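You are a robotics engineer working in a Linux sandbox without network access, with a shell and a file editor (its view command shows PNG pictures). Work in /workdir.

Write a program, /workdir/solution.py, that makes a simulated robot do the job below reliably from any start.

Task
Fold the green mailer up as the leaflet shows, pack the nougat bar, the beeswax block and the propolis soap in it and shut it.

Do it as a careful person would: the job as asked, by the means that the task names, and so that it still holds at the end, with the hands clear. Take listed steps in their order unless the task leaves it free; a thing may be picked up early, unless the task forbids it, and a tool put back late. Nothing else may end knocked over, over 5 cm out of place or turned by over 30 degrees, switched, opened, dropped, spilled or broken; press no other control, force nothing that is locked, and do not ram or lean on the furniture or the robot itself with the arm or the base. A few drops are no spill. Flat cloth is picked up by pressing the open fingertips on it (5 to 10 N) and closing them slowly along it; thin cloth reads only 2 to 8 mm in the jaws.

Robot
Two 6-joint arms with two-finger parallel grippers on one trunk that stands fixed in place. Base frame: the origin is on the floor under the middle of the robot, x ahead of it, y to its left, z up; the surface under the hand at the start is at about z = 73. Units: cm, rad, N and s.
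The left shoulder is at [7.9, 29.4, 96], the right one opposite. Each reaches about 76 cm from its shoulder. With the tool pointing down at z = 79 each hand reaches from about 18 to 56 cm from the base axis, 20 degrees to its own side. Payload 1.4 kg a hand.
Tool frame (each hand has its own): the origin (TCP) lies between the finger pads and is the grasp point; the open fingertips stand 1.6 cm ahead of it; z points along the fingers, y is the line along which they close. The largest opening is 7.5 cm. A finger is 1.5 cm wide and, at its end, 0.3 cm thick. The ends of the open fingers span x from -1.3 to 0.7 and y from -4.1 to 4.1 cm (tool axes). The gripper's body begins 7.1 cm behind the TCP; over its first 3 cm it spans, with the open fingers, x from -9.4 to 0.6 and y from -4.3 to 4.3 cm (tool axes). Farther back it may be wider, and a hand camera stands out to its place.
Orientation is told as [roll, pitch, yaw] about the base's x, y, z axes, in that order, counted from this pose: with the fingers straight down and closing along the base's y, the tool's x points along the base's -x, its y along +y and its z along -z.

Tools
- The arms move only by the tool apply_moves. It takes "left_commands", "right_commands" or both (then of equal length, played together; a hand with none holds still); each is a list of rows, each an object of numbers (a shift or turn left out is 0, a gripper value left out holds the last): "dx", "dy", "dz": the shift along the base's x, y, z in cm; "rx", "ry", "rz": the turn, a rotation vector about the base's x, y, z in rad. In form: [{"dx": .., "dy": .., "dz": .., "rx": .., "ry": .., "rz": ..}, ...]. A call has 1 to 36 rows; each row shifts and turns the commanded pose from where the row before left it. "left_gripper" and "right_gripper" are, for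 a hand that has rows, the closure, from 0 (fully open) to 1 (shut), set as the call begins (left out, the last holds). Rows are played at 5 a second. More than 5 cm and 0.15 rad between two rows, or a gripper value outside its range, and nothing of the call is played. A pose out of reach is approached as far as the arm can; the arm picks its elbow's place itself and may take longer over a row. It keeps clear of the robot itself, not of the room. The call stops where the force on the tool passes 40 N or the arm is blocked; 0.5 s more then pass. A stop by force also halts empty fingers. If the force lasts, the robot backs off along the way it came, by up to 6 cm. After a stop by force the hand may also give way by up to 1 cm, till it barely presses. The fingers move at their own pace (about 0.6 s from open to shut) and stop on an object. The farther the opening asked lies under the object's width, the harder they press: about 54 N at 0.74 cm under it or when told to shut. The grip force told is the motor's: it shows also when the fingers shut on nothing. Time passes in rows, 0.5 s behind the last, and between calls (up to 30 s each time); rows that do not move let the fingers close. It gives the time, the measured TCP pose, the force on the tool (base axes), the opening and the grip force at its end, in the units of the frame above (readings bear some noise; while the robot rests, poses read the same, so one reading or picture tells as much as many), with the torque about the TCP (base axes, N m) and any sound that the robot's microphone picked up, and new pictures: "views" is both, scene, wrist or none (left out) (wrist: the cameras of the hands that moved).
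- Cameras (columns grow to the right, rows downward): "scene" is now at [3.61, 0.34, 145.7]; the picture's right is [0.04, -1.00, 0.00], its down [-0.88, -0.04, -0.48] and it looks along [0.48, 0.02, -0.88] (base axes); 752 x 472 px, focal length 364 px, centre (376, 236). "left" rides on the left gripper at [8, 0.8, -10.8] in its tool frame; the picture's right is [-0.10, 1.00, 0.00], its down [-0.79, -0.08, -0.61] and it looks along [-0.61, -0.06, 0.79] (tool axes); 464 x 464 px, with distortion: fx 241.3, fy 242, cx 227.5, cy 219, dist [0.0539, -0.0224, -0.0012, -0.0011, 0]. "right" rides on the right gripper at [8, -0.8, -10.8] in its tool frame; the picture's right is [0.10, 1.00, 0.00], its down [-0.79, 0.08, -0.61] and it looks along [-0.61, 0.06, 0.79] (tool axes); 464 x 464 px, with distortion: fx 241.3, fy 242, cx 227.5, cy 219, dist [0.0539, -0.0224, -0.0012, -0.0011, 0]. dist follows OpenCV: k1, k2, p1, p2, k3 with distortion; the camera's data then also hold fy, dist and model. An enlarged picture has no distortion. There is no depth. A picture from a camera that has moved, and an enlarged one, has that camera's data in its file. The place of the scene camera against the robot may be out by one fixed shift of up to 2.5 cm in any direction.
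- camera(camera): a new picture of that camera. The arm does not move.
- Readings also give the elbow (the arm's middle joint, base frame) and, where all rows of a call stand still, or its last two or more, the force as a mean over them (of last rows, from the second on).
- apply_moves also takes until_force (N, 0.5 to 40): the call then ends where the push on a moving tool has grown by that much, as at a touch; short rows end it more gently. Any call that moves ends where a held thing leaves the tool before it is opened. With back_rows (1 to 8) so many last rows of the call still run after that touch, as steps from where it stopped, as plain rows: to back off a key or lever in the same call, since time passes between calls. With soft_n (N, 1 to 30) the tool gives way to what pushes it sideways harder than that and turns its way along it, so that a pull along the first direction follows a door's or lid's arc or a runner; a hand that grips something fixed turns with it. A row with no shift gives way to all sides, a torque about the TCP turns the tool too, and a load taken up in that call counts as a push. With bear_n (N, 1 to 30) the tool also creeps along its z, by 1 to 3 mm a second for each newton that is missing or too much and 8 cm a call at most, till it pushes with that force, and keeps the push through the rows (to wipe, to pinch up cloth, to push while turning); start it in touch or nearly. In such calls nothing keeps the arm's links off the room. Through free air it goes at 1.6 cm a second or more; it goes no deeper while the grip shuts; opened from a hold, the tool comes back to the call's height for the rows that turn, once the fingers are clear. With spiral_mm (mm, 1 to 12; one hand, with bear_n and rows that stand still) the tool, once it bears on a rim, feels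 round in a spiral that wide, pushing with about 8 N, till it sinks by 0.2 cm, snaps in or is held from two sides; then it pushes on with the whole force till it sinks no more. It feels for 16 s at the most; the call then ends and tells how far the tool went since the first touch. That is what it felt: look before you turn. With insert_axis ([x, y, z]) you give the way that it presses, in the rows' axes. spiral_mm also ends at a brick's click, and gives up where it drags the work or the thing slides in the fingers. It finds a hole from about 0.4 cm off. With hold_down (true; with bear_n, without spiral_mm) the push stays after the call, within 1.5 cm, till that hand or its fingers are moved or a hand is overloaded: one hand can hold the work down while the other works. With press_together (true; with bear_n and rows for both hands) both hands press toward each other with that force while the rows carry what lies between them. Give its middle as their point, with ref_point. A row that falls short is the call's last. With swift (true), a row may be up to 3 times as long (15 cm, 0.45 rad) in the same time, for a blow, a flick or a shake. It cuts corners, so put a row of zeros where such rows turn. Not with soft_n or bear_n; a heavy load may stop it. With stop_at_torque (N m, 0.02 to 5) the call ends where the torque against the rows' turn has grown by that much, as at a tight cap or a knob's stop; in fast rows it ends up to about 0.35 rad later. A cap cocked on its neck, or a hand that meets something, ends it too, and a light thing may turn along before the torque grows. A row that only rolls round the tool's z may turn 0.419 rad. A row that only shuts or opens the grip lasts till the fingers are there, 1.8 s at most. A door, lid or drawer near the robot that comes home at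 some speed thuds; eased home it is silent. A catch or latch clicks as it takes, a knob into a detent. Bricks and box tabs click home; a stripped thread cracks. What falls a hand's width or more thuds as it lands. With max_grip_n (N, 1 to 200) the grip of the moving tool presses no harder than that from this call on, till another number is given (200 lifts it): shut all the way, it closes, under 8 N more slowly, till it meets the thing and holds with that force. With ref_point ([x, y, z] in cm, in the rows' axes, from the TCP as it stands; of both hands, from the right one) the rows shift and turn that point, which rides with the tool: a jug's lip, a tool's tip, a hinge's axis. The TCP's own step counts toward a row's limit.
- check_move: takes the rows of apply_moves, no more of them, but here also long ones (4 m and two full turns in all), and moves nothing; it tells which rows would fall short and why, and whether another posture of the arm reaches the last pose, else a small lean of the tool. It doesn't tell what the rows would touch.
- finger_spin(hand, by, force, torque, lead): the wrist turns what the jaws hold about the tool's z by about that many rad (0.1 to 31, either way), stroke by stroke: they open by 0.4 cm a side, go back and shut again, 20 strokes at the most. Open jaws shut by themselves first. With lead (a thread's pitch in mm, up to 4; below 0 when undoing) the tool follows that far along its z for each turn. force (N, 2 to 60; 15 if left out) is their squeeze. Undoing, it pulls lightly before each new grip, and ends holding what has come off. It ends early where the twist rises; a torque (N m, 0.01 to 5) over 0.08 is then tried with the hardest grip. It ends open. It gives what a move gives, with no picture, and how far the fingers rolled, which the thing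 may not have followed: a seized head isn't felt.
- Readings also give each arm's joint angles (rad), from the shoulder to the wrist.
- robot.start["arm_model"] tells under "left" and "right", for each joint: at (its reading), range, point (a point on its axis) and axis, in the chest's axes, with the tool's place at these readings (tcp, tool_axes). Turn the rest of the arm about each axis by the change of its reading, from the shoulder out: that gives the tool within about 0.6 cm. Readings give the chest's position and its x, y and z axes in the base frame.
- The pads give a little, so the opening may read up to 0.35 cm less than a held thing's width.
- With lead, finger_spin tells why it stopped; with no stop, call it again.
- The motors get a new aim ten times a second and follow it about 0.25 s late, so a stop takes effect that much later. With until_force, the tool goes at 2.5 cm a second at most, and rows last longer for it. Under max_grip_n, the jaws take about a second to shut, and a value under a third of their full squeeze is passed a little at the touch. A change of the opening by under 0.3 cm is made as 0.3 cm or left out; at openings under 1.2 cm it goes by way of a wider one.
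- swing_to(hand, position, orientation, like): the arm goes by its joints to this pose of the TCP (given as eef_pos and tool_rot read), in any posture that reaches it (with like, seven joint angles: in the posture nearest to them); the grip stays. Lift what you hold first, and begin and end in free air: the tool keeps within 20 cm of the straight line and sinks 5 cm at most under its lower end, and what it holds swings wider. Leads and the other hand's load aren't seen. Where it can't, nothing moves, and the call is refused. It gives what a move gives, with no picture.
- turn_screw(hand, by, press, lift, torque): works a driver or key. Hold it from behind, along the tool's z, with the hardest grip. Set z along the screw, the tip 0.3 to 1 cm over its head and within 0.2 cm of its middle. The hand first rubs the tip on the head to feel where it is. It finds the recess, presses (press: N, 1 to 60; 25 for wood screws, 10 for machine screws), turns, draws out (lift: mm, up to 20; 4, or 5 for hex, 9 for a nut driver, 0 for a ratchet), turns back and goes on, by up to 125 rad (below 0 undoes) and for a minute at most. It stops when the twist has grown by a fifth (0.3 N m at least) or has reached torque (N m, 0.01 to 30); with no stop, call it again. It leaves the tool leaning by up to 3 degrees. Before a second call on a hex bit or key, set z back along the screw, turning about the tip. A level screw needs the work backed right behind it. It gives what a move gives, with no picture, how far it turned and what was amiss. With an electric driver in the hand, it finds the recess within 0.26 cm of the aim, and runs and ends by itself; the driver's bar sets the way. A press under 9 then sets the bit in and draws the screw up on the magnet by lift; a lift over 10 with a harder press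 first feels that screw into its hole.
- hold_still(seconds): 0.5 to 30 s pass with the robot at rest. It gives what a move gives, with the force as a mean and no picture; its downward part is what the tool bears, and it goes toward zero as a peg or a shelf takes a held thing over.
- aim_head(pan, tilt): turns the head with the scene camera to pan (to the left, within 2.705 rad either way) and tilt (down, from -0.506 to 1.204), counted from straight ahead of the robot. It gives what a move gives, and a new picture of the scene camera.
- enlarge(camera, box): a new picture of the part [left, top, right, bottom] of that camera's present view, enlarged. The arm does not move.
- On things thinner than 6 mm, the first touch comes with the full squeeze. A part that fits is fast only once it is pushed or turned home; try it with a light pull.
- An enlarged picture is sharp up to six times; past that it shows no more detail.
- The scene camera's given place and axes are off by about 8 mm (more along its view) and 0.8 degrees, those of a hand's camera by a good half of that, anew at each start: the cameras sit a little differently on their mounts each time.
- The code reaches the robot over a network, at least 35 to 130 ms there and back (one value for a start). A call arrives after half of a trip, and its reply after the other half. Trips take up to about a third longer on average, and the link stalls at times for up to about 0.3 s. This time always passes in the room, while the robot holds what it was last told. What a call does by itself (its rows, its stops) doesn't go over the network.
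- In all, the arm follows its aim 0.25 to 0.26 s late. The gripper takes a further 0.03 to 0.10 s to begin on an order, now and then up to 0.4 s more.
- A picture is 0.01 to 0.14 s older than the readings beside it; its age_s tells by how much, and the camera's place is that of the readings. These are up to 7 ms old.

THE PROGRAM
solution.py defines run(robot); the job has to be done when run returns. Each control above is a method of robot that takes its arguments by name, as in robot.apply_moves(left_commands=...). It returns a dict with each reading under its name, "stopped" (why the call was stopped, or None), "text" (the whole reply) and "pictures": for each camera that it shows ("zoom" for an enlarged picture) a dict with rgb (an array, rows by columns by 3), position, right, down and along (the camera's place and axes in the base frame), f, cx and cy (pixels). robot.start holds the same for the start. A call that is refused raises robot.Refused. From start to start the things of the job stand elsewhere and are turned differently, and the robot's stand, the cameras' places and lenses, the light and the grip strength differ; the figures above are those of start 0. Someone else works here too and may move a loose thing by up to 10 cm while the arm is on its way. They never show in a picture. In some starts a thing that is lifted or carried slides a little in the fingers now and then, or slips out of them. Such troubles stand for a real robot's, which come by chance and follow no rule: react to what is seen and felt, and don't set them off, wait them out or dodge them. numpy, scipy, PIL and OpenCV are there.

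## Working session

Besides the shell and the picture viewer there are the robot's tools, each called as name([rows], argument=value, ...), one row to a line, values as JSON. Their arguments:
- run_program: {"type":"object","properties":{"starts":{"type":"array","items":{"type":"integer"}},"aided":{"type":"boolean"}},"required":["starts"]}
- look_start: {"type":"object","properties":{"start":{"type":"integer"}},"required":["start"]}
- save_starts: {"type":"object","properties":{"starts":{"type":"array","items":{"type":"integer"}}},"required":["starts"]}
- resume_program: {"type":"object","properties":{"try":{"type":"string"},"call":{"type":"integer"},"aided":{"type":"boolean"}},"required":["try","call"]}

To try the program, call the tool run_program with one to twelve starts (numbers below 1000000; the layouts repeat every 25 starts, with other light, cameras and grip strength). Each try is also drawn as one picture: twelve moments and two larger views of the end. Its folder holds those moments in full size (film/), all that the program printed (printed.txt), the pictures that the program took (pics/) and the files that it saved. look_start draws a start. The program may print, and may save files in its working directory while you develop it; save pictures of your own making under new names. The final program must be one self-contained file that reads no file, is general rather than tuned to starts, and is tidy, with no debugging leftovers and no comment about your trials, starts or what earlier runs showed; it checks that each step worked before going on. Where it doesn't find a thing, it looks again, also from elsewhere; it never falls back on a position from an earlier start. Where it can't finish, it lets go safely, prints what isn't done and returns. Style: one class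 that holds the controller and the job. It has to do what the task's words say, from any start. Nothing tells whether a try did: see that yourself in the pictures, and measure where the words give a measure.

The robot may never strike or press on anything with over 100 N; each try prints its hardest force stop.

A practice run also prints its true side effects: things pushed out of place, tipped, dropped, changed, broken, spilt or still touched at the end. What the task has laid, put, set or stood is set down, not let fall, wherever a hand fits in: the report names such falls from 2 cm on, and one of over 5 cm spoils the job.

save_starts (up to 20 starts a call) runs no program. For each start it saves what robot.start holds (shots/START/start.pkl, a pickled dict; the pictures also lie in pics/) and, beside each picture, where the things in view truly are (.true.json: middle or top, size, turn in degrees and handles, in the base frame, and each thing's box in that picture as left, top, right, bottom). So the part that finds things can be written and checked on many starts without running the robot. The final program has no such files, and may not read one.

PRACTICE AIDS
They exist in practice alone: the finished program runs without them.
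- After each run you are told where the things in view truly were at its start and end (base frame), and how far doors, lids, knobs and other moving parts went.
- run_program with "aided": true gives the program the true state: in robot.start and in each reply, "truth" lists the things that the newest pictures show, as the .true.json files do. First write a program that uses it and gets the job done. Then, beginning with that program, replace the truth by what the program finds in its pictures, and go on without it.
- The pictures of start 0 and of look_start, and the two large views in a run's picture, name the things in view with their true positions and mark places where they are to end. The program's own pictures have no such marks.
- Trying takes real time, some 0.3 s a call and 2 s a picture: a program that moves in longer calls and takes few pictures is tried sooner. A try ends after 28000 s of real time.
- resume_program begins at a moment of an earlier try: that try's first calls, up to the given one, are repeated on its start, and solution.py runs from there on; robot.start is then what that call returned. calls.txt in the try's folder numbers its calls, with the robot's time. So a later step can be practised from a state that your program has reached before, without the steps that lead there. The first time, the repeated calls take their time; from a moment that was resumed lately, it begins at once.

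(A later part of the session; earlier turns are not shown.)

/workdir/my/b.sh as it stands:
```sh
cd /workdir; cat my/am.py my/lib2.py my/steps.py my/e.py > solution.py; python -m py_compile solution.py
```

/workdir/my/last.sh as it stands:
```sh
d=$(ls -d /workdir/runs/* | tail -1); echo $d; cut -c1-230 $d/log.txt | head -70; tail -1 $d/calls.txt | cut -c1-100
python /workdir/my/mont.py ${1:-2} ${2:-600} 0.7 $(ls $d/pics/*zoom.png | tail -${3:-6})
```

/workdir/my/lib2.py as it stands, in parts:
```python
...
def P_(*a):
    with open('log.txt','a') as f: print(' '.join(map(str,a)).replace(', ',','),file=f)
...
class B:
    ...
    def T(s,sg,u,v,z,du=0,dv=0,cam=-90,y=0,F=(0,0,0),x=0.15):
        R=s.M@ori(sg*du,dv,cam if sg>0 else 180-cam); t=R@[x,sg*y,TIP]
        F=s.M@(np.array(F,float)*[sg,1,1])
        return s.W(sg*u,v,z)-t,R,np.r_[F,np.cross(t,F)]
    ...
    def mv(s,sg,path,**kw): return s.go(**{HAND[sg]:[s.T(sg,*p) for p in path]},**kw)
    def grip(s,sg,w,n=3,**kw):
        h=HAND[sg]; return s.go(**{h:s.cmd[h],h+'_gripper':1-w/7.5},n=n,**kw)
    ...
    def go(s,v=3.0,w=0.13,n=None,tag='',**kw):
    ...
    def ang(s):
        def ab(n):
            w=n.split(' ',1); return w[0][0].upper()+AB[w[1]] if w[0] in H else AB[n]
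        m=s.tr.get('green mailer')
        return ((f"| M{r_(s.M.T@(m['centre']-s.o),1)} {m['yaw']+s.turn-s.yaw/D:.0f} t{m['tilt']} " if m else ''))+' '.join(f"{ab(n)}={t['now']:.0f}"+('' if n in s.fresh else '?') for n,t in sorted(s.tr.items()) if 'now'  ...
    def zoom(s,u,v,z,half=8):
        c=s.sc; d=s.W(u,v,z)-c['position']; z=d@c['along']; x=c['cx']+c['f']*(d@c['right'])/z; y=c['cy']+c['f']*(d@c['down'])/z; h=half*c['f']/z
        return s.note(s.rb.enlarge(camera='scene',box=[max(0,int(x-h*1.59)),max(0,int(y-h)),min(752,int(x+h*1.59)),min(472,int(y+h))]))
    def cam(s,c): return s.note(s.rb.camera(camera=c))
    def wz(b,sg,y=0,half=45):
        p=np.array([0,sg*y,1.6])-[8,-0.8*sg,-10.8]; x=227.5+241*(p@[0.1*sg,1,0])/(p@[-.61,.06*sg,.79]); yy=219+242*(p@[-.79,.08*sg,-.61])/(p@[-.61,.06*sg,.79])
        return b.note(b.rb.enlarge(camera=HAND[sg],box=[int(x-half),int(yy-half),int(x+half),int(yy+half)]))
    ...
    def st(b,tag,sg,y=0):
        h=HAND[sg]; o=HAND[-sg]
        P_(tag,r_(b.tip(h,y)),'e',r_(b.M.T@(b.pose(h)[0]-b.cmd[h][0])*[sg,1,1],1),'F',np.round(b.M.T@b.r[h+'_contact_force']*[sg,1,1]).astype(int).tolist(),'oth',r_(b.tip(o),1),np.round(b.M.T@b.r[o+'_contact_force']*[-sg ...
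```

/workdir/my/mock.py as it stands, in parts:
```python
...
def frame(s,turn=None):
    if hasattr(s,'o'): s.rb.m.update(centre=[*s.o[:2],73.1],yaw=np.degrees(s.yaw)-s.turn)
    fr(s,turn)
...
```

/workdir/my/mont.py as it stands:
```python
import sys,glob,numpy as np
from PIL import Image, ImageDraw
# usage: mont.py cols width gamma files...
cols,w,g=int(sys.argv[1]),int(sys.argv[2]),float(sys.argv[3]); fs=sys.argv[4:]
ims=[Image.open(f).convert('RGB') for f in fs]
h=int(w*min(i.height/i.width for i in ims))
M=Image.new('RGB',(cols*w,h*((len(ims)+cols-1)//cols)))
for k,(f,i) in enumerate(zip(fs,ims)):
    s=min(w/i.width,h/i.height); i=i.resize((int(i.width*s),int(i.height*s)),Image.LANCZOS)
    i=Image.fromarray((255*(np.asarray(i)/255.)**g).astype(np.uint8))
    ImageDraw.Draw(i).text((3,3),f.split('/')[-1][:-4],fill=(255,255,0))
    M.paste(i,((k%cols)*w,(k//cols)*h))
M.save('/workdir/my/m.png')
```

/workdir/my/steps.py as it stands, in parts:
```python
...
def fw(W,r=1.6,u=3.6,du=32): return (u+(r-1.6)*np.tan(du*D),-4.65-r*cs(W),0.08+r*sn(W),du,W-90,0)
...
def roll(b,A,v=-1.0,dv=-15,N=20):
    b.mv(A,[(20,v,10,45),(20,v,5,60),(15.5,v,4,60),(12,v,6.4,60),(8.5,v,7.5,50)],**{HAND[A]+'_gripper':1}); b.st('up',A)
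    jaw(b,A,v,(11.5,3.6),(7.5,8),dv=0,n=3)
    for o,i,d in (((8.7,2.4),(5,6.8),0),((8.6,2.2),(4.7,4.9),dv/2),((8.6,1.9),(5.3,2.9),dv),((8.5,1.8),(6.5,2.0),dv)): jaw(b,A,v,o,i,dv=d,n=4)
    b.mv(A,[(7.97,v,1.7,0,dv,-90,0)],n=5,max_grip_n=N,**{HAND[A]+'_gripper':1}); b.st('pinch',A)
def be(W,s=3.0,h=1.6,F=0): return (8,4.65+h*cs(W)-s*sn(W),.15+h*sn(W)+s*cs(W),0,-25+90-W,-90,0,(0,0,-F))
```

```bash
cd /workdir; bash my/last.sh 2 700 4
```

```text
/workdir/runs/050_start15
grip [3.65,-5.14,1.77] e [0.1,0.0,0.2] F [0,-2,1] oth [17.4,-3.1,8.8] [-1,-1,1] | M[0.0,0.0,0.2] 0 t0 B=62 F=72 Lbe=64 Lfe=75 Rbe=69? Rfe=72 Ro=1
up [8.45,-1.77,7.39] e [0.1,0.0,-0.1] F [2,4,-3] oth [3.5,-5.0,1.9] [1,1,0] | M[0.0,0.3,0.3] 1 t1 B=62 F=74 Lbe=64 Lfe=75 Lo=1 Rbe=88 Rfe=88 Ri=5 Ro=87 Rt=6
raised [18.93,-1.89,10.82] e [-0.1,-0.1,-0.2] F [0,0,-2] oth [3.5,-5.0,1.8] [1,0,1] | M[0.0,0.2,0.2] 1 t1 B=62 F=74 Lbe=64 Lfe=75 Lo=1 Rbe=88? Rfe=72 Ri=1 Ro=41 Rt=1
grip [3.75,-5.08,1.49] e [0.2,0.1,-0.1] F [1,0,1] oth [14.1,-2.1,10.1] [0,1,-1] | M[-0.1,0.0,0.2] 0 t0 B=62? F=72 Lbe=64 Lfe=75 Lo=1 Rbe=69 Rfe=72 Ri=1 Ro=40 Rt=1
90 [4.13,-4.63,1.61] e [0.1,0.1,-0.1] F [1,-3,3] oth [13.7,-2.2,10.1] [0,0,0] | M[0.0,0.0,0.3] 0 t1 B=62 F=90 Lbe=64 Lfe=75 Lo=1? Rbe=69 Rfe=84 Ri=1 Ro=34 Rt=1
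light [8.02,-0.93,1.01] e [0.0,-0.2,0.2] F [2,-3,3] oth [4.1,-4.6,1.6] [0,-2,0] | M[0.1,-0.0,0.3] 0 t1 B=61 F=90 Lbe=89 Lfe=89 Lo=1 Rbe=69 Rfe=84 Ri=1? Ro=34 Rt=1
0.23 28.9
free [8.43,-4.73,8.82] e [0.2,-0.1,-0.3] F [0,0,-3] oth [8.0,-1.0,1.0] [0,1,0] | M[0.1,-0.1,0.2] -1 t1 B=61 F=90 Lbe=88 Lfe=89 Lo=1 Rbe=69? Rfe=84 Ri=1 Ro=34 Rt=1
ear [7.97,2.83,2.83] e [-0.0,0.1,-0.1] F [2,0,2] oth [8.1,-1.1,1.0] [1,-2,0] | M[-0.0,-0.1,0.2] 0 t1 B=61? F=90? Lbe=90 Lfe=90 Lo=1 Rbe=90 Rfe=84 Ri=1 Ro=34 Rt=1
76 [7.96,2.29,2.49] e [-0.0,0.2,0.1] F [1,4,9] oth [8.2,-1.1,1.0] [1,-2,0] | M[-0.1,-0.2,0.4] 0 t2 B=61? F=90? Lbe=89 Lfe=89 Lo=1 Rbe=90 Rfe=87 Ri=1 Ro=34 Rt=1
90 [7.83,2.43,1.99] e [-0.1,0.7,0.2] F [1,5,13] oth [8.2,-1.1,1.0] [1,-2,0] | M[-0.1,-0.3,0.3] 0 t1 B=61? F=90? Lbe=89 Lfe=89 Lo=1 Rbe=90 Rfe=87 Ri=1 Ro=34 Rt=1
95 [7.8,2.41,1.83] e [-0.2,0.8,0.3] F [1,3,16] oth [8.2,-1.1,0.9] [1,-1,0] | M[-0.1,-0.3,0.3] 0 t1 B=61? F=90? Lbe=89 Lfe=89 Lo=1 Rbe=91 Rfe=87 Ri=1 Ro=34 Rt=1
tight [8.18,-1.11,0.95] e [0.2,-0.4,0.1] F [2,-1,0] oth [7.8,2.4,1.8] [2,3,15] | M[-0.1,-0.3,0.3] 0 t1 B=61? F=90? Lbe=89 Lfe=89 Lo=1 Rbe=91 Rfe=87 Ri=1 Ro=34 Rt=1
0.23 29.9
free [13.99,-1.11,10.85] e [-0.0,-0.1,-0.2] F [-1,0,-1] oth [8.1,-1.0,0.9] [1,-2,0] | M[-0.0,-0.2,0.4] 0 t3 B=78 F=93 Lbe=90 Lfe=90 Lo=1 Rbe=69? Rfe=87? Ri=1 Ro=33 Rt=1
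up [8.57,-1.16,7.11] e [0.1,-0.2,-0.4] F [1,2,-3] oth [8.1,-1.0,0.9] [1,1,0] | M[-0.0,-0.2,0.4] 0 t3 B=78? F=93 Lbe=90 Lfe=90 Lo=1 Rbe=89 Rfe=89 Ri=1 Ro=89 Rt=2
jaw(11.5,3.6)(7.5,8) [11.5,-1.16,3.46] e [0.0,-0.1,-0.1] F [1,0,0] oth [8.1,-1.0,0.9] [2,0,0] | M[-0.0,-0.1,0.4] 0 t3 B=78? F=93 Lbe=90 Lfe=90 Lo=1 Rbe=90 Rfe=90 Ri=9 Ro=90 Rt=12
jaw(8.7,2.4)(5,6.8) [8.89,-1.21,2.26] e [0.1,-0.2,-0.1] F [3,0,2] oth [8.4,-0.8,0.9] [2,-1,0] | M[-0.3,-0.1,0.4] -1 t2 B=78? F=93 Lbe=90 Lfe=90 Lo=1 Rbe=90 Rfe=90 Ri=11 Ro=91 Rt=55
jaw(8.6,2.2)(4.7,4.9) [8.3,-1.18,2.42] e [-0.2,-0.2,0.2] F [1,3,2] oth [8.4,-0.8,0.9] [2,0,0] | M[-0.3,-0.1,0.4] -1 t2 B=78? F=93 Lbe=90 Lfe=90 Lo=1 Rbe=90 Rfe=90 Ri=31 Ro=90 Rt=66
jaw(8.6,1.9)(5.3,2.9) [8.21,-0.98,1.97] e [-0.3,0.0,0.1] F [0,-2,1] oth [8.3,-0.8,0.9] [0,0,1] | M[-0.3,0.0,0.3] -1 t2 B=78? F=92 Lbe=90 Lfe=90 Rbe=90 Rfe=90 Ri=72 Ro=90 Rt=64
jaw(8.5,1.8)(6.5,2.0) [8.28,-1.04,1.76] e [-0.2,-0.1,-0.0] F [0,-2,2] oth [8.3,-0.9,0.9] [1,0,2] | M[-0.3,0.0,0.3] 0 t2 B=78? F=92 Lbe=90 Lfe=90 Rbe=89 Rfe=89 Ri=102 Ro=89 Rt=62
pinch [7.73,-1.04,1.69] e [-0.2,-0.0,-0.0] F [2,-3,6] oth [8.3,-0.9,0.9] [0,-1,1] | M[-0.3,0.0,0.3] 0 t2 B=78? F=92 Lbe=90 Lfe=90 Rbe=90 Rfe=90 Ri=115 Ro=90 Rt=65
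open [7.72,-1.0,1.61] e [-0.2,-0.0,-0.1] F [1,-1,2] oth [8.1,-0.9,0.9] [0,-1,1] | M[-0.1,0.0,0.3] 0 t2 B=78? F=92 Lbe=90 Lfe=90 Rbe=89 Rfe=89 Ri=104 Ro=89 Rt=57
170 227.0 s enlarge
```

View /workdir/my/m.png

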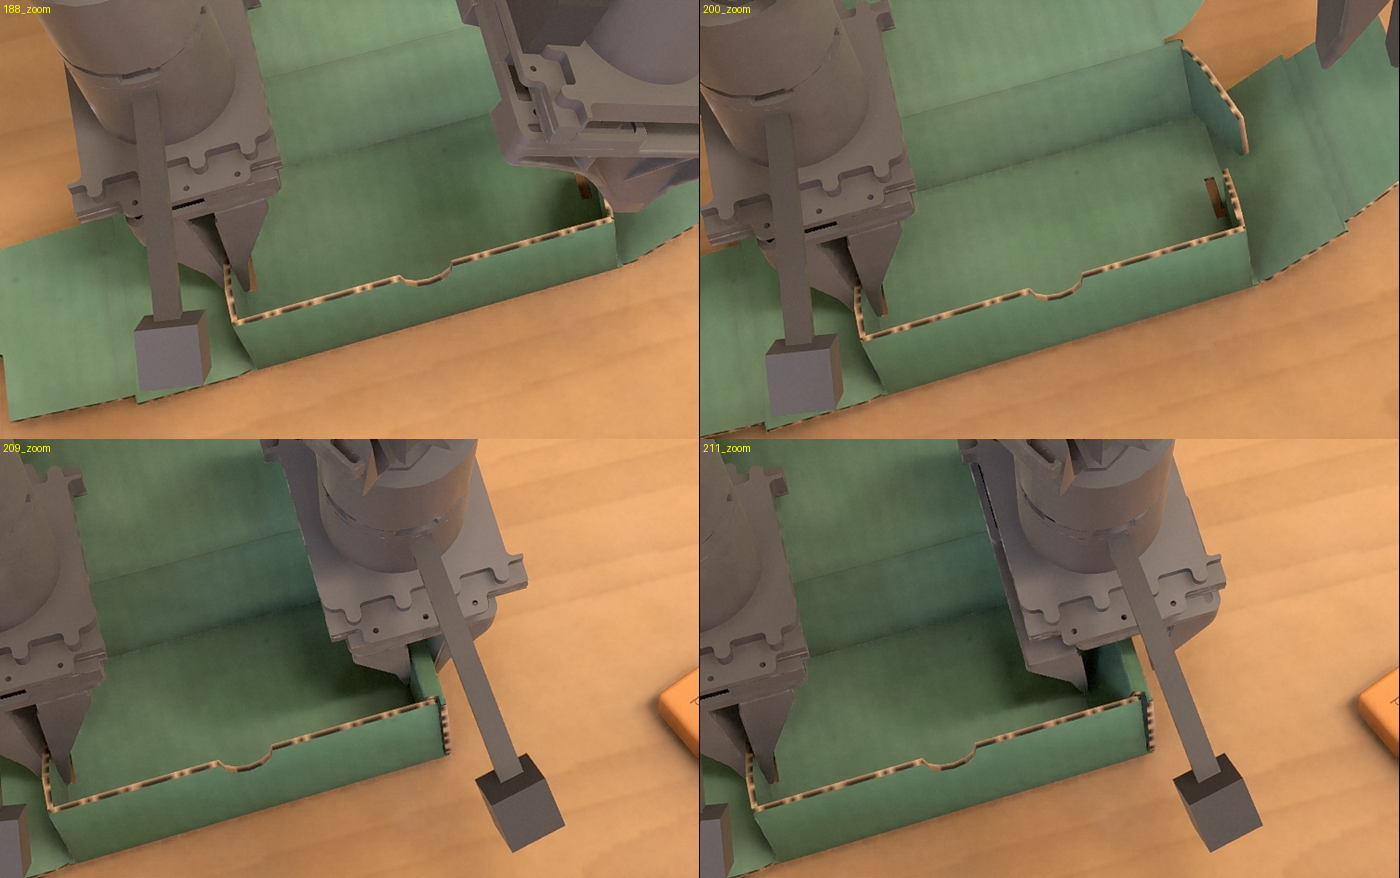

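```bash
cd /workdir; sed -n '129,150p' runs/050_start15/calls.txt | cut -c1-50 | paste -sd' '; python my/mont.py 1 600 0.7 $(ls runs/050_start15/pics/*zoom.png | head -1); cp my/m.png my/m2.png
```

```text
129 164.1 s camera 130 165.4 s apply_moves 131 167.2 s apply_moves 132 168.8 s apply_moves 133 169.7 s apply_moves 134 171.7 s apply_moves 135 172.9 s apply_moves 136 174.8 s apply_moves 137 176.8 s apply_moves 138 178.1 s apply_moves 139 181.3 s apply_moves 140 184.0 s apply_moves 141 186.2 s apply_moves 142 187.8 s apply_moves 143 188.9 s apply_moves 144 191.1 s apply_moves 145 191.4 s enlarge 146 196.0 s apply_moves 147 197.3 s apply_moves 148 198.5 s apply_moves 149 198.6 s enlarge 150 201.8 s apply_moves
```

View /workdir/my/m2.png

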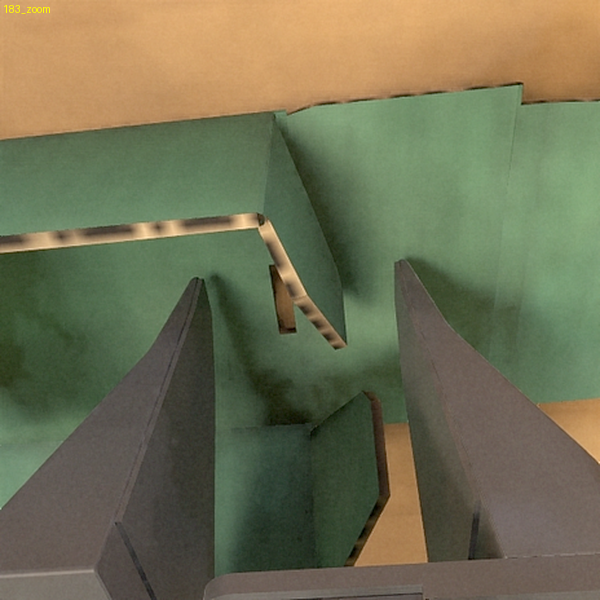

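```bash
cd /workdir; cat > my/e.py <<'E'
def run(robot):
    b=B(robot); b.frame(0); A=1
    def g(t): b.st(t,-A); P_('   w',b.r['left_width'],b.r['left_grasp_force'],b.r['t'])
    for w in (0.18,0.12):
        b.mv(-A,[(8,-.5,1.7,0,5,-90)],left_gripper=1-4.5/7.5); b.grip(-A,w,6); g(f'w{w}')
        b.mv(-A,[(8,-.8,1.2,0,-8,-90)],n=3); g('mid')
        b.mv(-A,[(8,-1.2,.7,0,-18,-90)],n=3); b.cam('scene'); g('end'); b.zoom(-3,0,2,10)
        b.grip(-A,0,4); b.cam('scene'); g('shut')
        b.grip(-A,0,4,max_grip_n=6); g('max6'); b.grip(-A,0,4,max_grip_n=200); g('max200')
        b.grip(-A,4.5); g('open')
E
bash my/b.sh
```

```text
(no output)
```

resume_program(try="050_start15", call=144, aided=true)

```text
start 15: the program ran to its end; ended at 214 s after 23 calls; force stops 0; side effects: parcel front is still touched; picture: runs/051_start15/film.png
truly, at the start (base frame, cm): green mailer middle [45.6, -4.2, 73.1], turned -12.0 degrees; nougat bar middle [41.9, 25.3, 73.8], turned 0.0 degrees; green mailer inside top [45.6, -3.8, 73.3], turned -12.0 degrees; beeswax block middle [56.5, 21.8, 73.8], turned 171.0 degrees; propolis soap middle [33.4, -20.3, 73.9], turned -162.0 degrees; green mailer left front ear middle [34.4, -8.9, 73.1], turned to -0.0 degrees (shut 90.0, open 0.0); green mailer front wall middle [44.1, -11.0, 73.1], turned to 0.0 degrees (shut 90.0, open 0.0); green mailer left outer wall middle [35.0, -2.0, 73.1], turned to -0.0 degrees (shut 90.0, open 0.0); green mailer left wall top middle [32.3, -1.5, 73.1], turned to -0.0 degrees (shut 90.0, open 0.0); green mailer left inner wall middle [29.7, -0.9, 73.1], turned to 0.0 degrees (shut 90.0, open 0.0); green mailer right front ear middle [53.9, -12.9, 73.1], turned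 to -0.0 degrees (shut 90.0, open 0.0); green mailer left lid wing middle [39.7, 11.4, 73.1], turned to 0.0 degrees (shut 90.0, open 0.0); green mailer left back ear middle [37.2, 4.6, 73.1], turned to 0.0 degrees (shut 90.0, open 0.0); green mailer back wall middle [47.0, 2.8, 73.1], turned to -0.0 degrees (shut 90.0, open 0.0); green mailer right outer wall middle [56.1, -6.3, 73.1], turned to -0.0 degrees (shut 90.0, open 0.0); green mailer right wall top middle [58.8, -6.9, 73.1], turned to -0.0 degrees (shut 90.0, open 0.0)
truly, at the end (base frame, cm): green mailer middle [39.2, -0.3, 73.2], turned -87.0 degrees; nougat bar middle [41.9, 25.3, 73.8], turned 0.0 degrees; green mailer inside top [39.6, -0.3, 73.3], turned -87.0 degrees; propolis soap middle [33.0, -20.4, 73.9], turned -159.0 degrees; green mailer left front ear middle [36.0, 8.1, 75.4], turned to 71.2 degrees (shut 90.0, open 0.0); green mailer left outer wall middle [38.6, 10.4, 73.2], turned to 1.0 degrees (shut 90.0, open 0.0); green mailer right front ear middle [37.1, -8.6, 75.4], turned to 85.0 degrees (shut 90.0, open 0.0); green mailer front wall middle [34.6, -0.6, 75.5], turned to 91.1 degrees (shut 90.0, open 0.0); green mailer left back ear middle [43.1, 8.8, 76.0], turned to 64.6 degrees (shut 90.0, open 0.0); green mailer left wall top middle [38.4, 13.1, 73.2], turned to 0.5 degrees (shut 90.0, open 0.0); green mailer right outer wall middle [39.8, -10.6, 74.5], turned to 34.4 degrees (shut 90.0, open 0.0); green mailer left inner wall middle [38.2, 15.8, 73.3], turned to 0.0 degrees (shut 90.0, open 0.0); green mailer right wall top middle [40.0, -12.9, 76.1], turned to 1.3 degrees (shut 90.0, open 0.0); green mailer right back ear middle [44.1, -8.7, 76.0], turned to 68.8 degrees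 (shut 90.0, open 0.0); green mailer back wall middle [45.2, 0.0, 75.2], turned to 56.4 degrees (shut 90.0, open 0.0); green mailer right inner wall middle [40.1, -15.0, 77.7], turned to 1.3 degrees (shut 90.0, open 0.0)
truly, parts that move: green mailer left front ear turns from 90 (shut) to 0 (open) degrees: -0 at the start, -0 to 92.3 on the way, 71.2 at the end; green mailer front wall turns from 90 (shut) to 0 (open) degrees: 0 at the start, 0 to 93.2 on the way, 91.1 at the end; green mailer left outer wall turns from 90 (shut) to 0 (open) degrees: -0 at the start, -0 to 8.2 on the way, 1 at the end; green mailer left wall top turns from 90 (shut) to 0 (open) degrees: -0 at the start, -0 to 0.5 on the way, 0.5 at the end; green mailer left inner wall turns from 90 (shut) to 0 (open) degrees: 0 at the start, 0 to 0 on the way, 0 at the end; green mailer right front ear turns from 90 (shut) to 0 (open) degrees: -0 at the start, -0 to 88.3 on the way, 85 at the end; green mailer left lid wing turns from 90 (shut) to 0 (open) degrees: 0 at the start, 0 to 0.1 on the way, 0.1 at the end; green mailer left back ear turns from 90 (shut) to 0 (open) degrees: 0 at the start, 0 to 91.2 on the way, 64.6 at the end
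```

```bash
cd /workdir; bash my/last.sh 2 700 4
```

```text
/workdir/runs/051_start15
w0.18 [8.13,-0.56,1.57] e [0.1,-0.1,-0.1] F [-1,0,1] oth [4.2,-4.6,1.6] [0,-2,2] | M[0.1,-0.0,0.3] 0 t1 B=62 F=90 Lbe=88 Lfe=89 Lo=1 Rbe=69 Rfe=84 Ro=34 Rt=1
   w 0.2 59.9 194.5
mid [7.96,-0.94,1.34] e [-0.0,-0.1,0.1] F [2,0,5] oth [4.2,-4.7,1.5] [0,-3,2] | M[-0.0,-0.3,0.4] 2 t3 B=60 F=93 Lbe=91 Lfe=91 Lo=2 Rbe=69 Rfe=87 Ro=34 Rt=1
   w 0.2 60.5 195.8
end [7.92,-0.7,1.27] e [-0.1,0.5,0.6] F [-1,2,16] oth [4.2,-4.7,1.5] [-2,-1,2] | M[-0.0,-0.3,0.2] 2 t0 B=58 F=90 Lbe=65 Lfe=92 Lo=1 Rbe=69 Rfe=84 Ri=1 Ro=34 Rt=1
   w 0.2 59.7 197.0
shut [7.92,-0.72,1.26] e [-0.1,0.5,0.6] F [0,2,16] oth [4.2,-4.7,1.5] [0,-1,2] | M[-0.0,-0.3,0.2] 2 t0 B=58 F=90 Lbe=65 Lfe=92 Lo=1 Rbe=69 Rfe=84 Ri=1 Ro=34 Rt=1
   w 0.2 60.2 198.4
max6 [7.88,-0.68,1.19] e [-0.1,0.5,0.5] F [1,-1,13] oth [4.2,-4.7,1.5] [-1,-1,3] | M[0.1,-0.3,0.1] 2 t0 B=58 F=91 Lbe=65 Lfe=92 Lo=1 Rbe=69 Rfe=85 Ri=1 Ro=34 Rt=1
   w 0.26 9.4 199.9
max200 [7.9,-0.65,1.18] e [-0.1,0.5,0.5] F [0,1,13] oth [4.2,-4.8,1.6] [-2,-1,2] | M[0.1,-0.4,0.2] 2 t0 B=58 F=91 Lbe=65 Lfe=92 Lo=1 Rbe=69 Rfe=85 Ri=1 Ro=34 Rt=1
   w 0.2 59.7 201.2
open [8.13,-0.97,0.59] e [0.1,0.2,-0.1] F [2,-1,1] oth [4.2,-4.8,1.6] [0,-1,1] | M[0.1,-0.3,0.2] 1 t0 B=58 F=91 Lbe=65 Lfe=75 Lo=1 Rbe=69 Rfe=85 Ri=1 Ro=34 Rt=1
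   w 4.55 0.0 202.6
w0.12 [8.11,-0.34,1.63] e [0.1,0.2,-0.1] F [1,-1,1] oth [4.2,-4.8,1.6] [0,0,0] | M[0.1,-0.3,0.2] 1 t0 B=58 F=91 Lbe=88 Lfe=87 Lo=1 Rbe=69 Rfe=85 Ri=1 Ro=34 Rt=1
   w 0.17 59.7 205.9
mid [8.09,-0.3,1.43] e [0.1,0.5,0.2] F [0,5,9] oth [4.2,-4.8,1.6] [0,0,1] | M[0.1,-0.4,0.3] 2 t2 B=58 F=93 Lbe=88 Lfe=87 Lo=1 Rbe=69 Rfe=87 Ri=1 Ro=34 Rt=1
   w 0.17 59.8 207.1
end [8.1,0.03,1.22] e [0.1,1.2,0.5] F [1,5,12] oth [4.2,-4.8,1.6] [0,-1,3] | M[0.1,-0.4,0.3] 2 t2 B=57 F=93 Lbe=88 Lfe=87 Lo=1 Rbe=69 Rfe=87 Ri=1 Ro=34 Rt=1
   w 0.2 60.2 208.2
shut [8.08,0.03,1.21] e [0.1,1.2,0.5] F [2,4,11] oth [4.2,-4.8,1.6] [0,-1,1] | M[0.1,-0.4,0.3] 2 t2 B=57 F=93 Lbe=88 Lfe=87 Lo=1 Rbe=69 Rfe=87 Ri=1 Ro=34 Rt=1
   w 0.17 59.9 209.7
max6 [7.96,0.17,1.06] e [-0.0,1.3,0.3] F [2,2,6] oth [4.2,-4.9,1.6] [0,-1,2] | M[0.1,-0.4,0.2] 2 t1 B=56 F=92 Lbe=90 Lfe=89 Lo=1 Rbe=69 Rfe=86 Ri=1 Ro=34 Rt=1
   w 0.26 9.8 211.2
max200 [7.97,0.17,1.07] e [-0.0,1.3,0.3] F [0,3,5] oth [4.2,-4.9,1.6] [1,-1,2] | M[0.1,-0.4,0.2] 2 t1 B=56 F=92 Lbe=90 Lfe=89 Lo=1 Rbe=69 Rfe=86 Ri=1 Ro=34 Rt=1
   w 0.17 60.3 212.5
open [8.12,-0.9,0.59] e [0.1,0.3,-0.1] F [2,-2,1] oth [4.2,-4.9,1.6] [-1,0,2] | M[0.1,-0.4,0.2] 1 t0 B=56 F=91 Lbe=65 Lfe=71 Lo=1 Rbe=69 Rfe=85 Ri=1 Ro=34 Rt=1
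   w 4.55 0.0 213.9
167 213.9 s apply_moves
```

```bash
cd /workdir
cat > my/e.py <<'E'
def run(robot):
    b=B(robot); b.frame(0); A=1
    b.mv(-A,[(8,-.6,.7,0,0,-90)],n=6,left_gripper=1); b.grip(-A,0,2,max_grip_n=4); b.st('light',-A); P_(b.r['left_width'],b.r['left_grasp_force'])
    b.grip(A,3); b.mv(A,[fw(90,9),(11,0,10,10,0,-45),(9,2,7.5,5,0,-90)],right_gripper=1-4.5/7.5); b.mv(A,[be(62)]); b.grip(A,0,5,max_grip_n=200); b.st('ear',A)
    for W,F,t in ((76,8,.2),(90,12,.7),(96,14,1)):
        b.go(right=b.T(A,*be(W,F=F)),left=b.T(-A,8,-.6+.7*t,.7,0,-23*t),n=4); b.st(W,A); b.cam('scene'); P_(b.ang())
    b.grip(-A,0,3,max_grip_n=200); b.st('tight',-A); P_(b.r['left_width'],b.r['left_grasp_force'])
    b.mv(A,[be(90)]); b.grip(A,3); b.mv(A,[(8.3,-1.5,8,0,-25,-90),(14,-1,11,25,-10,-90)]); b.st('free',A); b.zoom(0,0,2,10)
    roll(b,A,dv=-22,v=0); b.zoom(5,0,2,10); b.grip(A,0,3,max_grip_n=200); b.st('hard',A); b.grip(A,3); b.st('open',A); b.zoom(5,0,2,10)
E
bash my/b.sh
```

```text
(no output)
```

resume_program(try="050_start15", call=144, aided=true)

```text
start 15: the program ran to its end; ended at 226 s after 29 calls; force stops 0; side effects: parcel left front ear is still touched; parcel left back ear is still touched; parcel right inner is still touched; picture: runs/052_start15/film.png
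truly, at the start (base frame, cm): green mailer middle [45.6, -4.2, 73.1], turned -12.0 degrees; nougat bar middle [41.9, 25.3, 73.8], turned 0.0 degrees; green mailer inside top [45.6, -3.8, 73.3], turned -12.0 degrees; beeswax block middle [56.5, 21.8, 73.8], turned 171.0 degrees; propolis soap middle [33.4, -20.3, 73.9], turned -162.0 degrees; green mailer left front ear middle [34.4, -8.9, 73.1], turned to -0.0 degrees (shut 90.0, open 0.0); green mailer front wall middle [44.1, -11.0, 73.1], turned to 0.0 degrees (shut 90.0, open 0.0); green mailer left outer wall middle [35.0, -2.0, 73.1], turned to -0.0 degrees (shut 90.0, open 0.0); green mailer left wall top middle [32.3, -1.5, 73.1], turned to -0.0 degrees (shut 90.0, open 0.0); green mailer left inner wall middle [29.7, -0.9, 73.1], turned to 0.0 degrees (shut 90.0, open 0.0); green mailer right front ear middle [53.9, -12.9, 73.1], turned to -0.0 degrees (shut 90.0, open 0.0); green mailer left lid wing middle [39.7, 11.4, 73.1], turned to 0.0 degrees (shut 90.0, open 0.0); green mailer left back ear middle [37.2, 4.6, 73.1], turned to 0.0 degrees (shut 90.0, open 0.0); green mailer back wall middle [47.0, 2.8, 73.1], turned to -0.0 degrees (shut 90.0, open 0.0); green mailer right outer wall middle [56.1, -6.3, 73.1], turned to -0.0 degrees (shut 90.0, open 0.0); green mailer right wall top middle [58.8, -6.9, 73.1], turned to -0.0 degrees (shut 90.0, open 0.0)
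truly, at the end (base frame, cm): green mailer middle [40.5, 0.0, 73.2], turned -87.0 degrees; nougat bar middle [41.9, 25.3, 73.8], turned 0.0 degrees; green mailer inside top [40.9, 0.1, 73.3], turned -87.0 degrees; beeswax block middle [56.5, 21.8, 73.8], turned 171.0 degrees; propolis soap middle [33.0, -20.4, 73.9], turned -159.0 degrees; green mailer left front ear middle [37.3, 7.9, 75.5], turned to 90.1 degrees (shut 90.0, open 0.0); green mailer right front ear middle [38.0, -8.1, 75.5], turned to 89.2 degrees (shut 90.0, open 0.0); green mailer right outer wall middle [40.9, -8.3, 75.6], turned to 88.6 degrees (shut 90.0, open 0.0); green mailer right inner wall middle [40.8, -6.7, 75.8], turned to 57.3 degrees (shut 90.0, open 0.0); green mailer right wall top middle [40.8, -8.0, 77.9], turned to 97.9 degrees (shut 90.0, open 0.0); green mailer left outer wall middle [40.0, 10.8, 73.2], turned to 1.0 degrees (shut 90.0, open 0.0); green mailer left back ear middle [42.7, 8.1, 75.4], turned to 90.1 degrees (shut 90.0, open 0.0); green mailer right back ear middle [43.5, -7.8, 75.4], turned to 89.3 degrees (shut 90.0, open 0.0); green mailer left wall top middle [39.8, 13.5, 73.3], turned to 0.5 degrees (shut 90.0, open 0.0); green mailer front wall middle [35.7, -0.2, 75.5], turned to 87.0 degrees (shut 90.0, open 0.0); green mailer left inner wall middle [39.7, 16.2, 73.3], turned to 0.0 degrees (shut 90.0, open 0.0)
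truly, parts that move: green mailer left front ear turns from 90 (shut) to 0 (open) degrees: -0 at the start, -0 to 90.4 on the way, 90.1 at the end; green mailer front wall turns from 90 (shut) to 0 (open) degrees: 0 at the start, 0 to 92.7 on the way, 87 at the end; green mailer left outer wall turns from 90 (shut) to 0 (open) degrees: -0 at the start, -0 to 1.5 on the way, 1 at the end; green mailer left wall top turns from 90 (shut) to 0 (open) degrees: -0 at the start, -0 to 0.5 on the way, 0.5 at the end; green mailer left inner wall turns from 90 (shut) to 0 (open) degrees: 0 at the start, 0 to 0 on the way, 0 at the end; green mailer right front ear turns from 90 (shut) to 0 (open) degrees: -0 at the start, -0 to 90 on the way, 89.2 at the end; green mailer left lid wing turns from 90 (shut) to 0 (open) degrees: 0 at the start, 0 to 0.1 on the way, 0.1 at the end; green mailer left back ear turns from 90 (shut) to 0 (open) degrees: 0 at the start, 0 to 90.5 on the way, 90.1 at the end
```

```bash
cd /workdir; bash my/last.sh 2 700 4
```

```text
/workdir/runs/052_start15
light [7.92,-0.73,0.77] e [-0.1,-0.1,0.1] F [2,-3,4] oth [4.3,-4.5,1.5] [-1,-1,2] | M[0.4,0.1,0.1] 0 t0 B=62 F=91 Lbe=88 Lfe=89 Lo=1 Rbe=69 Rfe=84 Ro=34 Rt=1
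0.26 7.5
ear [8.0,2.71,2.88] e [0.0,-0.0,-0.1] F [-2,4,2] oth [8.1,-0.8,0.8] [0,-2,4] | M[0.0,0.2,0.1] 1 t0 B=60? F=91 Lbe=90 Lfe=90 Lo=1 Rbe=90 Rfe=85 Ri=1 Ro=34 Rt=1
76 [7.97,2.2,2.2] e [-0.0,0.1,-0.2] F [-2,3,7] oth [8.1,-0.7,0.6] [-1,2,2] | M[0.0,0.2,0.1] 1 t0 B=60? F=93 Lbe=89 Lfe=90 Lo=1 Rbe=90 Rfe=87 Ri=1 Ro=34 Rt=1
| M[0.0,0.2,0.1] 1 t0 B=60? F=93 Lbe=89 Lfe=90 Lo=1 Rbe=90 Rfe=87 Ri=1 Ro=34 Rt=1
90 [7.95,1.6,1.46] e [-0.0,-0.1,-0.3] F [0,4,5] oth [8.2,-0.3,0.4] [0,0,0] | M[0.0,0.3,0.2] -1 t0 B=60? F=93 Lbe=88 Lfe=88 Rbe=89 Rfe=87 Ri=1 Ro=34 Rt=1
| M[0.0,0.3,0.2] -1 t0 B=60? F=93 Lbe=88 Lfe=88 Rbe=89 Rfe=87 Ri=1 Ro=34 Rt=1
96 [8.07,1.33,1.25] e [0.1,-0.2,-0.2] F [-1,5,14] oth [8.1,-0.1,0.5] [-2,3,0] | M[0.1,0.3,0.2] -2 t1 B=60? F=88 Lbe=88 Lfe=88 Rbe=88 Rfe=81 Ri=1 Ro=34 Rt=1
| M[0.1,0.3,0.2] -2 t1 B=60? F=88 Lbe=88 Lfe=88 Rbe=88 Rfe=81 Ri=1 Ro=34 Rt=1
tight [8.21,-0.12,0.48] e [0.2,-0.2,-0.2] F [-2,1,2] oth [8.1,1.3,1.2] [-1,4,13] | M[0.1,0.3,0.2] -2 t1 B=60? F=88 Lbe=88 Lfe=88 Rbe=88 Rfe=81 Ri=1 Ro=34 Rt=1
0.2 59.5
free [13.84,-1.29,10.98] e [-0.1,-0.3,-0.0] F [0,-3,0] oth [8.1,0.0,0.5] [1,0,1] | M[0.0,0.8,0.2] 0 t0 B=91 F=87 Lbe=90 Lfe=90 Lo=1 Rbe=85? Rfe=79 Ri=1 Ro=34? Rt=1
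up [8.46,-0.39,7.29] e [-0.0,-0.4,-0.2] F [2,5,-2] oth [8.1,0.0,0.5] [-2,2,-1] | M[0.0,0.8,0.2] 0 t0 B=91? F=87? Lbe=90 Lfe=90 Lo=1 Rbe=89 Rfe=89 Ri=2 Ro=89 Rt=3
jaw(11.5,3.6)(7.5,8) [11.4,-0.35,3.49] e [-0.1,-0.3,-0.1] F [1,1,2] oth [8.1,0.0,0.5] [0,1,0] | M[0.0,0.8,0.2] 0 t0 B=91? F=87? Lbe=90 Lfe=90 Lo=1 Rbe=90 Rfe=90 Ri=9 Ro=90 Rt=11
jaw(8.7,2.4)(5,6.8) [8.74,0.0,2.49] e [0.1,-0.0,0.1] F [4,1,2] oth [8.3,0.0,0.5] [1,0,0] | M[-0.3,0.9,0.2] 1 t0 B=91? F=87? Lbe=90 Lfe=90 Lo=1 Rbe=90 Rfe=90 Ri=12 Rw=-3 Ro=90 Rt=46
jaw(8.6,2.2)(4.7,4.9) [8.33,0.08,2.34] e [-0.2,0.0,0.2] F [0,3,2] oth [8.3,0.0,0.5] [1,0,1] | M[-0.3,0.9,0.2] 1 t0 B=91? F=87? Lbe=90 Lfe=90 Lo=1 Rbe=90 Rfe=90 Ri=11 Rw=-2 Ro=90 Rt=80
jaw(8.6,1.9)(5.3,2.9) [8.06,0.12,2.08] e [-0.5,0.1,0.2] F [0,2,3] oth [8.3,0.0,0.5] [0,1,1] | M[-0.4,0.9,0.2] 1 t0 B=91? F=87 Lbe=90 Lfe=90 Lo=1 Rbe=90 Rfe=90 Ri=28 Rw=-2? Ro=90 Rt=100
jaw(8.5,1.8)(6.5,2.0) [8.07,0.02,2.06] e [-0.4,-0.0,0.3] F [3,-2,5] oth [8.4,0.0,0.5] [1,1,0] | M[-0.4,0.9,0.1] 1 t0 B=91? F=87 Lbe=90 Lfe=90 Lo=1 Rbe=89 Rfe=89 Ri=60 Rw=-2? Ro=89 Rt=98
pinch [7.16,0.01,2.09] e [-0.7,-0.0,0.4] F [3,-4,13] oth [8.4,0.0,0.5] [1,0,0] | M[-0.4,0.9,0.1] 1 t0 B=91? F=87 Lbe=90 Lfe=90 Lo=1 Rbe=89 Rfe=89 Ri=61 Rw=-2? Ro=89 Rt=98
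hard [7.17,0.01,2.09] e [-0.7,-0.0,0.4] F [2,-1,13] oth [8.4,0.0,0.5] [1,1,0] | M[-0.4,0.9,0.1] 1 t0 B=91? F=87 Lbe=90 Lfe=90 Lo=1 Rbe=89 Rfe=89 Ri=64 Rw=-2? Ro=89 Rt=96
open [7.39,-0.04,1.77] e [-0.5,-0.1,0.1] F [-1,1,4] oth [8.2,0.1,0.5] [0,0,1] | M[-0.2,0.9,0.2] 1 t0 B=91? F=87 Lbe=90 Lfe=90 Lo=1 Rbe=89 Rfe=89 Ri=57 Rw=-2? Ro=89 Rt=98
173 226.2 s enlarge
```

```bash
cd /workdir
sed -n '145,165p' runs/052_start15/calls.txt | cut -c1-50 | paste -sd' '
python - <<'E'
s=open('my/steps.py').read()
s=s.replace("((8.6,1.9),(5.3,2.9),dv),((8.5,1.8),(6.5,2.0),dv))","((8.6,1.9),(5.1,2.9),dv),((8.6,1.1),(4.9,1.3),dv),((8.55,0.8),(5.6,0.8),dv))").replace("b.mv(A,[(7.97,v,1.7,0,dv,-90,0)]","b.mv(A,[(7.97,v,1.0,0,dv,-90,0)]")
open('my/steps.py','w').write(s)
E
cat > my/e.py <<'E'
def run(robot):
    b=B(robot); b.frame(0); A=1
    roll(b,A,dv=-22,v=0,N=200); P_(b.r['right_width'],b.r['text'][-300:]); b.zoom(5,0,2,10); b.grip(A,1.3); b.st('loose',A); b.grip(A,3); b.st('open',A);  b.mv(A,[(8.3,-1.5,8,0,-25,-90),(14,-1,11,25,-10,-90)]); b.st('free',A); b.zoom(5,0,2,10)
E
bash my/b.sh
```

```text
145 191.4 s camera 146 193.2 s apply_moves 147 194.1 s apply_moves 148 195.5 s apply_moves 149 199.3 s apply_moves 150 200.2 s apply_moves 151 202.2 s apply_moves 152 204.1 s apply_moves 153 204.1 s camera 154 205.5 s apply_moves 155 205.6 s camera 156 207.0 s apply_moves 157 207.0 s camera 158 208.2 s apply_moves 159 209.2 s apply_moves 160 210.5 s apply_moves 161 212.5 s apply_moves 162 212.5 s enlarge 163 215.4 s apply_moves 164 216.6 s apply_moves 165 217.9 s apply_moves
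```

resume_program(try="052_start15", call=162, aided=true)

```text
start 15: the program ran to its end; ended at 230 s after 14 calls; force stops 0; side effects: parcel left front ear is still touched; parcel left back ear is still touched; picture: runs/053_start15/film.png
truly, at the start (base frame, cm): green mailer middle [45.6, -4.2, 73.1], turned -12.0 degrees; nougat bar middle [41.9, 25.3, 73.8], turned 0.0 degrees; green mailer inside top [45.6, -3.8, 73.3], turned -12.0 degrees; beeswax block middle [56.5, 21.8, 73.8], turned 171.0 degrees; propolis soap middle [33.4, -20.3, 73.9], turned -162.0 degrees; green mailer left front ear middle [34.4, -8.9, 73.1], turned to -0.0 degrees (shut 90.0, open 0.0); green mailer front wall middle [44.1, -11.0, 73.1], turned to 0.0 degrees (shut 90.0, open 0.0); green mailer left outer wall middle [35.0, -2.0, 73.1], turned to -0.0 degrees (shut 90.0, open 0.0); green mailer left wall top middle [32.3, -1.5, 73.1], turned to -0.0 degrees (shut 90.0, open 0.0); green mailer left inner wall middle [29.7, -0.9, 73.1], turned to 0.0 degrees (shut 90.0, open 0.0); green mailer right front ear middle [53.9, -12.9, 73.1], turned to -0.0 degrees (shut 90.0, open 0.0); green mailer left lid wing middle [39.7, 11.4, 73.1], turned to 0.0 degrees (shut 90.0, open 0.0); green mailer left back ear middle [37.2, 4.6, 73.1], turned to 0.0 degrees (shut 90.0, open 0.0); green mailer back wall middle [47.0, 2.8, 73.1], turned to -0.0 degrees (shut 90.0, open 0.0); green mailer right outer wall middle [56.1, -6.3, 73.1], turned to -0.0 degrees (shut 90.0, open 0.0); green mailer right wall top middle [58.8, -6.9, 73.1], turned to -0.0 degrees (shut 90.0, open 0.0)
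truly, at the end (base frame, cm): green mailer middle [40.5, 0.0, 73.2], turned -87.0 degrees; nougat bar middle [41.9, 25.3, 73.8], turned 0.0 degrees; green mailer inside top [40.9, 0.1, 73.3], turned -87.0 degrees; beeswax block middle [56.5, 21.8, 73.8], turned 171.0 degrees; propolis soap middle [33.0, -20.4, 73.9], turned -159.0 degrees; green mailer left front ear middle [37.3, 7.9, 75.5], turned to 90.3 degrees (shut 90.0, open 0.0); green mailer left outer wall middle [40.0, 10.8, 73.2], turned to 1.0 degrees (shut 90.0, open 0.0); green mailer left back ear middle [42.8, 8.1, 75.4], turned to 90.3 degrees (shut 90.0, open 0.0); green mailer left wall top middle [39.9, 13.5, 73.3], turned to 0.5 degrees (shut 90.0, open 0.0); green mailer left inner wall middle [39.7, 16.2, 73.4], turned to 0.0 degrees (shut 90.0, open 0.0); green mailer front wall middle [35.8, -0.2, 75.5], turned to 87.0 degrees (shut 90.0, open 0.0); green mailer back wall middle [45.1, 0.3, 75.6], turned to 91.3 degrees (shut 90.0, open 0.0); green mailer right lid wing middle [47.0, -8.6, 82.3], turned to -1.5 degrees (shut 90.0, open 0.0); green mailer right wall top middle [40.9, -8.0, 78.1], turned to 70.0 degrees (shut 90.0, open 0.0); green mailer left lid wing middle [46.1, 9.2, 82.3], turned to 0.1 degrees (shut 90.0, open 0.0); green mailer right outer wall middle [40.9, -8.3, 75.6], turned to 89.7 degrees (shut 90.0, open 0.0)
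truly, parts that move: green mailer left front ear turns from 90 (shut) to 0 (open) degrees: -0 at the start, -0 to 90.4 on the way, 90.3 at the end; green mailer front wall turns from 90 (shut) to 0 (open) degrees: 0 at the start, 0 to 92.7 on the way, 87 at the end; green mailer left outer wall turns from 90 (shut) to 0 (open) degrees: -0 at the start, -0 to 1.5 on the way, 1 at the end; green mailer left wall top turns from 90 (shut) to 0 (open) degrees: -0 at the start, -0 to 0.5 on the way, 0.5 at the end; green mailer left inner wall turns from 90 (shut) to 0 (open) degrees: 0 at the start, 0 to 0 on the way, 0 at the end; green mailer right front ear turns from 90 (shut) to 0 (open) degrees: -0 at the start, -0 to 90 on the way, 89.4 at the end; green mailer left lid wing turns from 90 (shut) to 0 (open) degrees: 0 at the start, 0 to 0.1 on the way, 0.1 at the end; green mailer left back ear turns from 90 (shut) to 0 (open) degrees: 0 at the start, 0 to 90.5 on the way, 90.3 at the end
```

```bash
cd /workdir; bash my/last.sh 2 700 4
```

```text
/workdir/runs/053_start15
up [8.66,-0.1,7.27] e [0.2,-0.1,-0.2] F [0,-1,-2] oth [8.1,-0.7,0.5] [-1,3,0] | M[0.0,0.0,0.2] 0 t0 B=91? F=87? Lbe=90 Lfe=90 Lo=1 Rbe=89 Rfe=89 Ri=2 Ro=88 Rt=3
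jaw(11.5,3.6)(7.5,8) [11.5,-0.02,3.57] e [0.0,-0.0,-0.0] F [1,-1,1] oth [8.1,-0.7,0.5] [0,0,1] | M[0.0,0.0,0.2] 0 t0 B=91? F=87? Lbe=90 Lfe=90 Lo=1 Rbe=90 Rfe=90 Ri=8 Ro=90 Rt=10
jaw(8.7,2.4)(5,6.8) [8.82,0.3,2.61] e [0.1,0.2,0.2] F [5,0,4] oth [8.3,-0.8,0.5] [1,0,1] | M[-0.3,0.1,0.2] 1 t0 B=91? F=87? Lbe=90 Lfe=90 Lo=1 Rbe=90 Rfe=90 Ri=12 Rw=-4 Ro=90 Rt=44
jaw(8.6,2.2)(4.7,4.9) [8.36,0.34,2.39] e [-0.2,0.3,0.2] F [2,1,3] oth [8.3,-0.8,0.5] [1,0,0] | M[-0.3,0.1,0.2] 1 t0 B=91? F=87? Lbe=90 Lfe=90 Lo=1 Rbe=90 Rfe=90 Ri=11 Rw=-2 Ro=90 Rt=79
jaw(8.6,1.9)(5.1,2.9) [8.08,0.41,2.12] e [-0.5,0.4,0.2] F [0,3,2] oth [8.3,-0.8,0.5] [0,0,1] | M[-0.4,0.1,0.2] 1 t0 B=91? F=87? Lbe=90 Lfe=90 Lo=1 Rbe=90 Rfe=90 Ri=26 Rw=-2 Ro=90 Rt=99
jaw(8.6,1.1)(4.9,1.3) [8.15,0.36,1.39] e [-0.4,0.3,0.3] F [1,-1,2] oth [8.3,-0.8,0.5] [1,0,2] | M[-0.3,0.1,0.2] 1 t0 B=91? F=87 Lbe=90 Lfe=90 Lo=1 Rbe=90 Rfe=90 Ri=42 Rw=-2? Ro=90 Rt=99
jaw(8.55,0.8)(5.6,0.8) [8.11,0.32,1.14] e [-0.4,0.3,0.4] F [1,-2,2] oth [8.3,-0.8,0.5] [1,1,1] | M[-0.3,0.1,0.2] 1 t0 B=91? F=87 Lbe=90 Lfe=90 Lo=1 Rbe=90 Rfe=90 Ri=53 Rw=-2? Ro=90 Rt=99
pinch [7.74,0.42,1.25] e [-0.2,0.4,0.2] F [-3,1,0] oth [8.2,-0.7,0.5] [1,1,1] | M[-0.3,0.1,0.2] 1 t0 B=91? F=87 Lbe=90 Lfe=90 Lo=1 Rbe=89 Rfe=89 Ri=109 Rw=-2? Ro=90 Rt=71
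0.84 06,1.763,0.572]
right_elbow: [20.59,-20.12,117.3]
right joints allow a turn about the tool's z of: [1.396,-0.175]
chest position: [-0.0,-0.0,96.02]
chest axes: [[1.0,0.0,0.0001],[0.0,1.0,-0.0001],[-0.0001,0.0001,1.0]]
head pan,tilt: [-0.29,1.021]
stops so far: 1,the hardest at 44 N
loose [7.78,0.06,1.12] e [-0.2,0.1,0.1] F [0,0,0] oth [8.2,-0.7,0.5] [0,1,1] | M[-0.3,0.1,0.2] 1 t0 B=91? F=87 Lbe=90 Lfe=90 Lo=1 Rbe=89 Rfe=89 Ri=108 Rw=-2? Ro=90 Rt=70
open [7.78,-0.01,1.15] e [-0.1,-0.0,0.2] F [-2,2,-1] oth [8.2,-0.7,0.5] [0,0,1] | M[-0.3,0.1,0.2] 1 t0 B=91? F=87 Lbe=90 Lfe=90 Lo=1 Rbe=89 Rfe=89 Ri=108 Rw=-2? Ro=90 Rt=70
free [13.9,-0.96,11.21] e [-0.1,0.0,0.2] F [1,-4,0] oth [8.2,-0.7,0.5] [0,0,2] | M[-0.2,0.1,0.2] 1 t0 B=91 F=87 Lbe=90 Lfe=90 Lo=1 Rbe=89? Rfe=89? Ri=108? Rw=-2 Ro=90 Rt=70
176 229.7 s enlarge
```

```bash
cd /workdir; cat > my/e.py <<'E'
def run(robot):
    b=B(robot); b.frame(0); A=1
    b.mv(A,[(7.8,0,8,5,-15,-90),(7.8,0,5.9,5,-15,-90)],right_gripper=1); b.wz(A,half=80)
    for F in (4,8,14,22,30):
        r=b.mv(A,[(7.8,0,5.1,5,-15,-90,0,(0,0,-F))],v=.5); b.st(F,A); P_([k for k in r if not k.startswith(('left','right'))])
    b.mv(A,[(7.8,0,8,5,-15,-90),(14,-1,11,25,-10,-90)]); b.st('free',A); b.zoom(5,0,2,7)
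    b.grip(-A,3); b.mv(-A,[(8,-2.5,8,0,-23,-90),(16,-3,11,25,-10,-90)]); b.st('free',A); b.zoom(0,0,2,12)
E
bash my/b.sh
```

```text
(no output)
```

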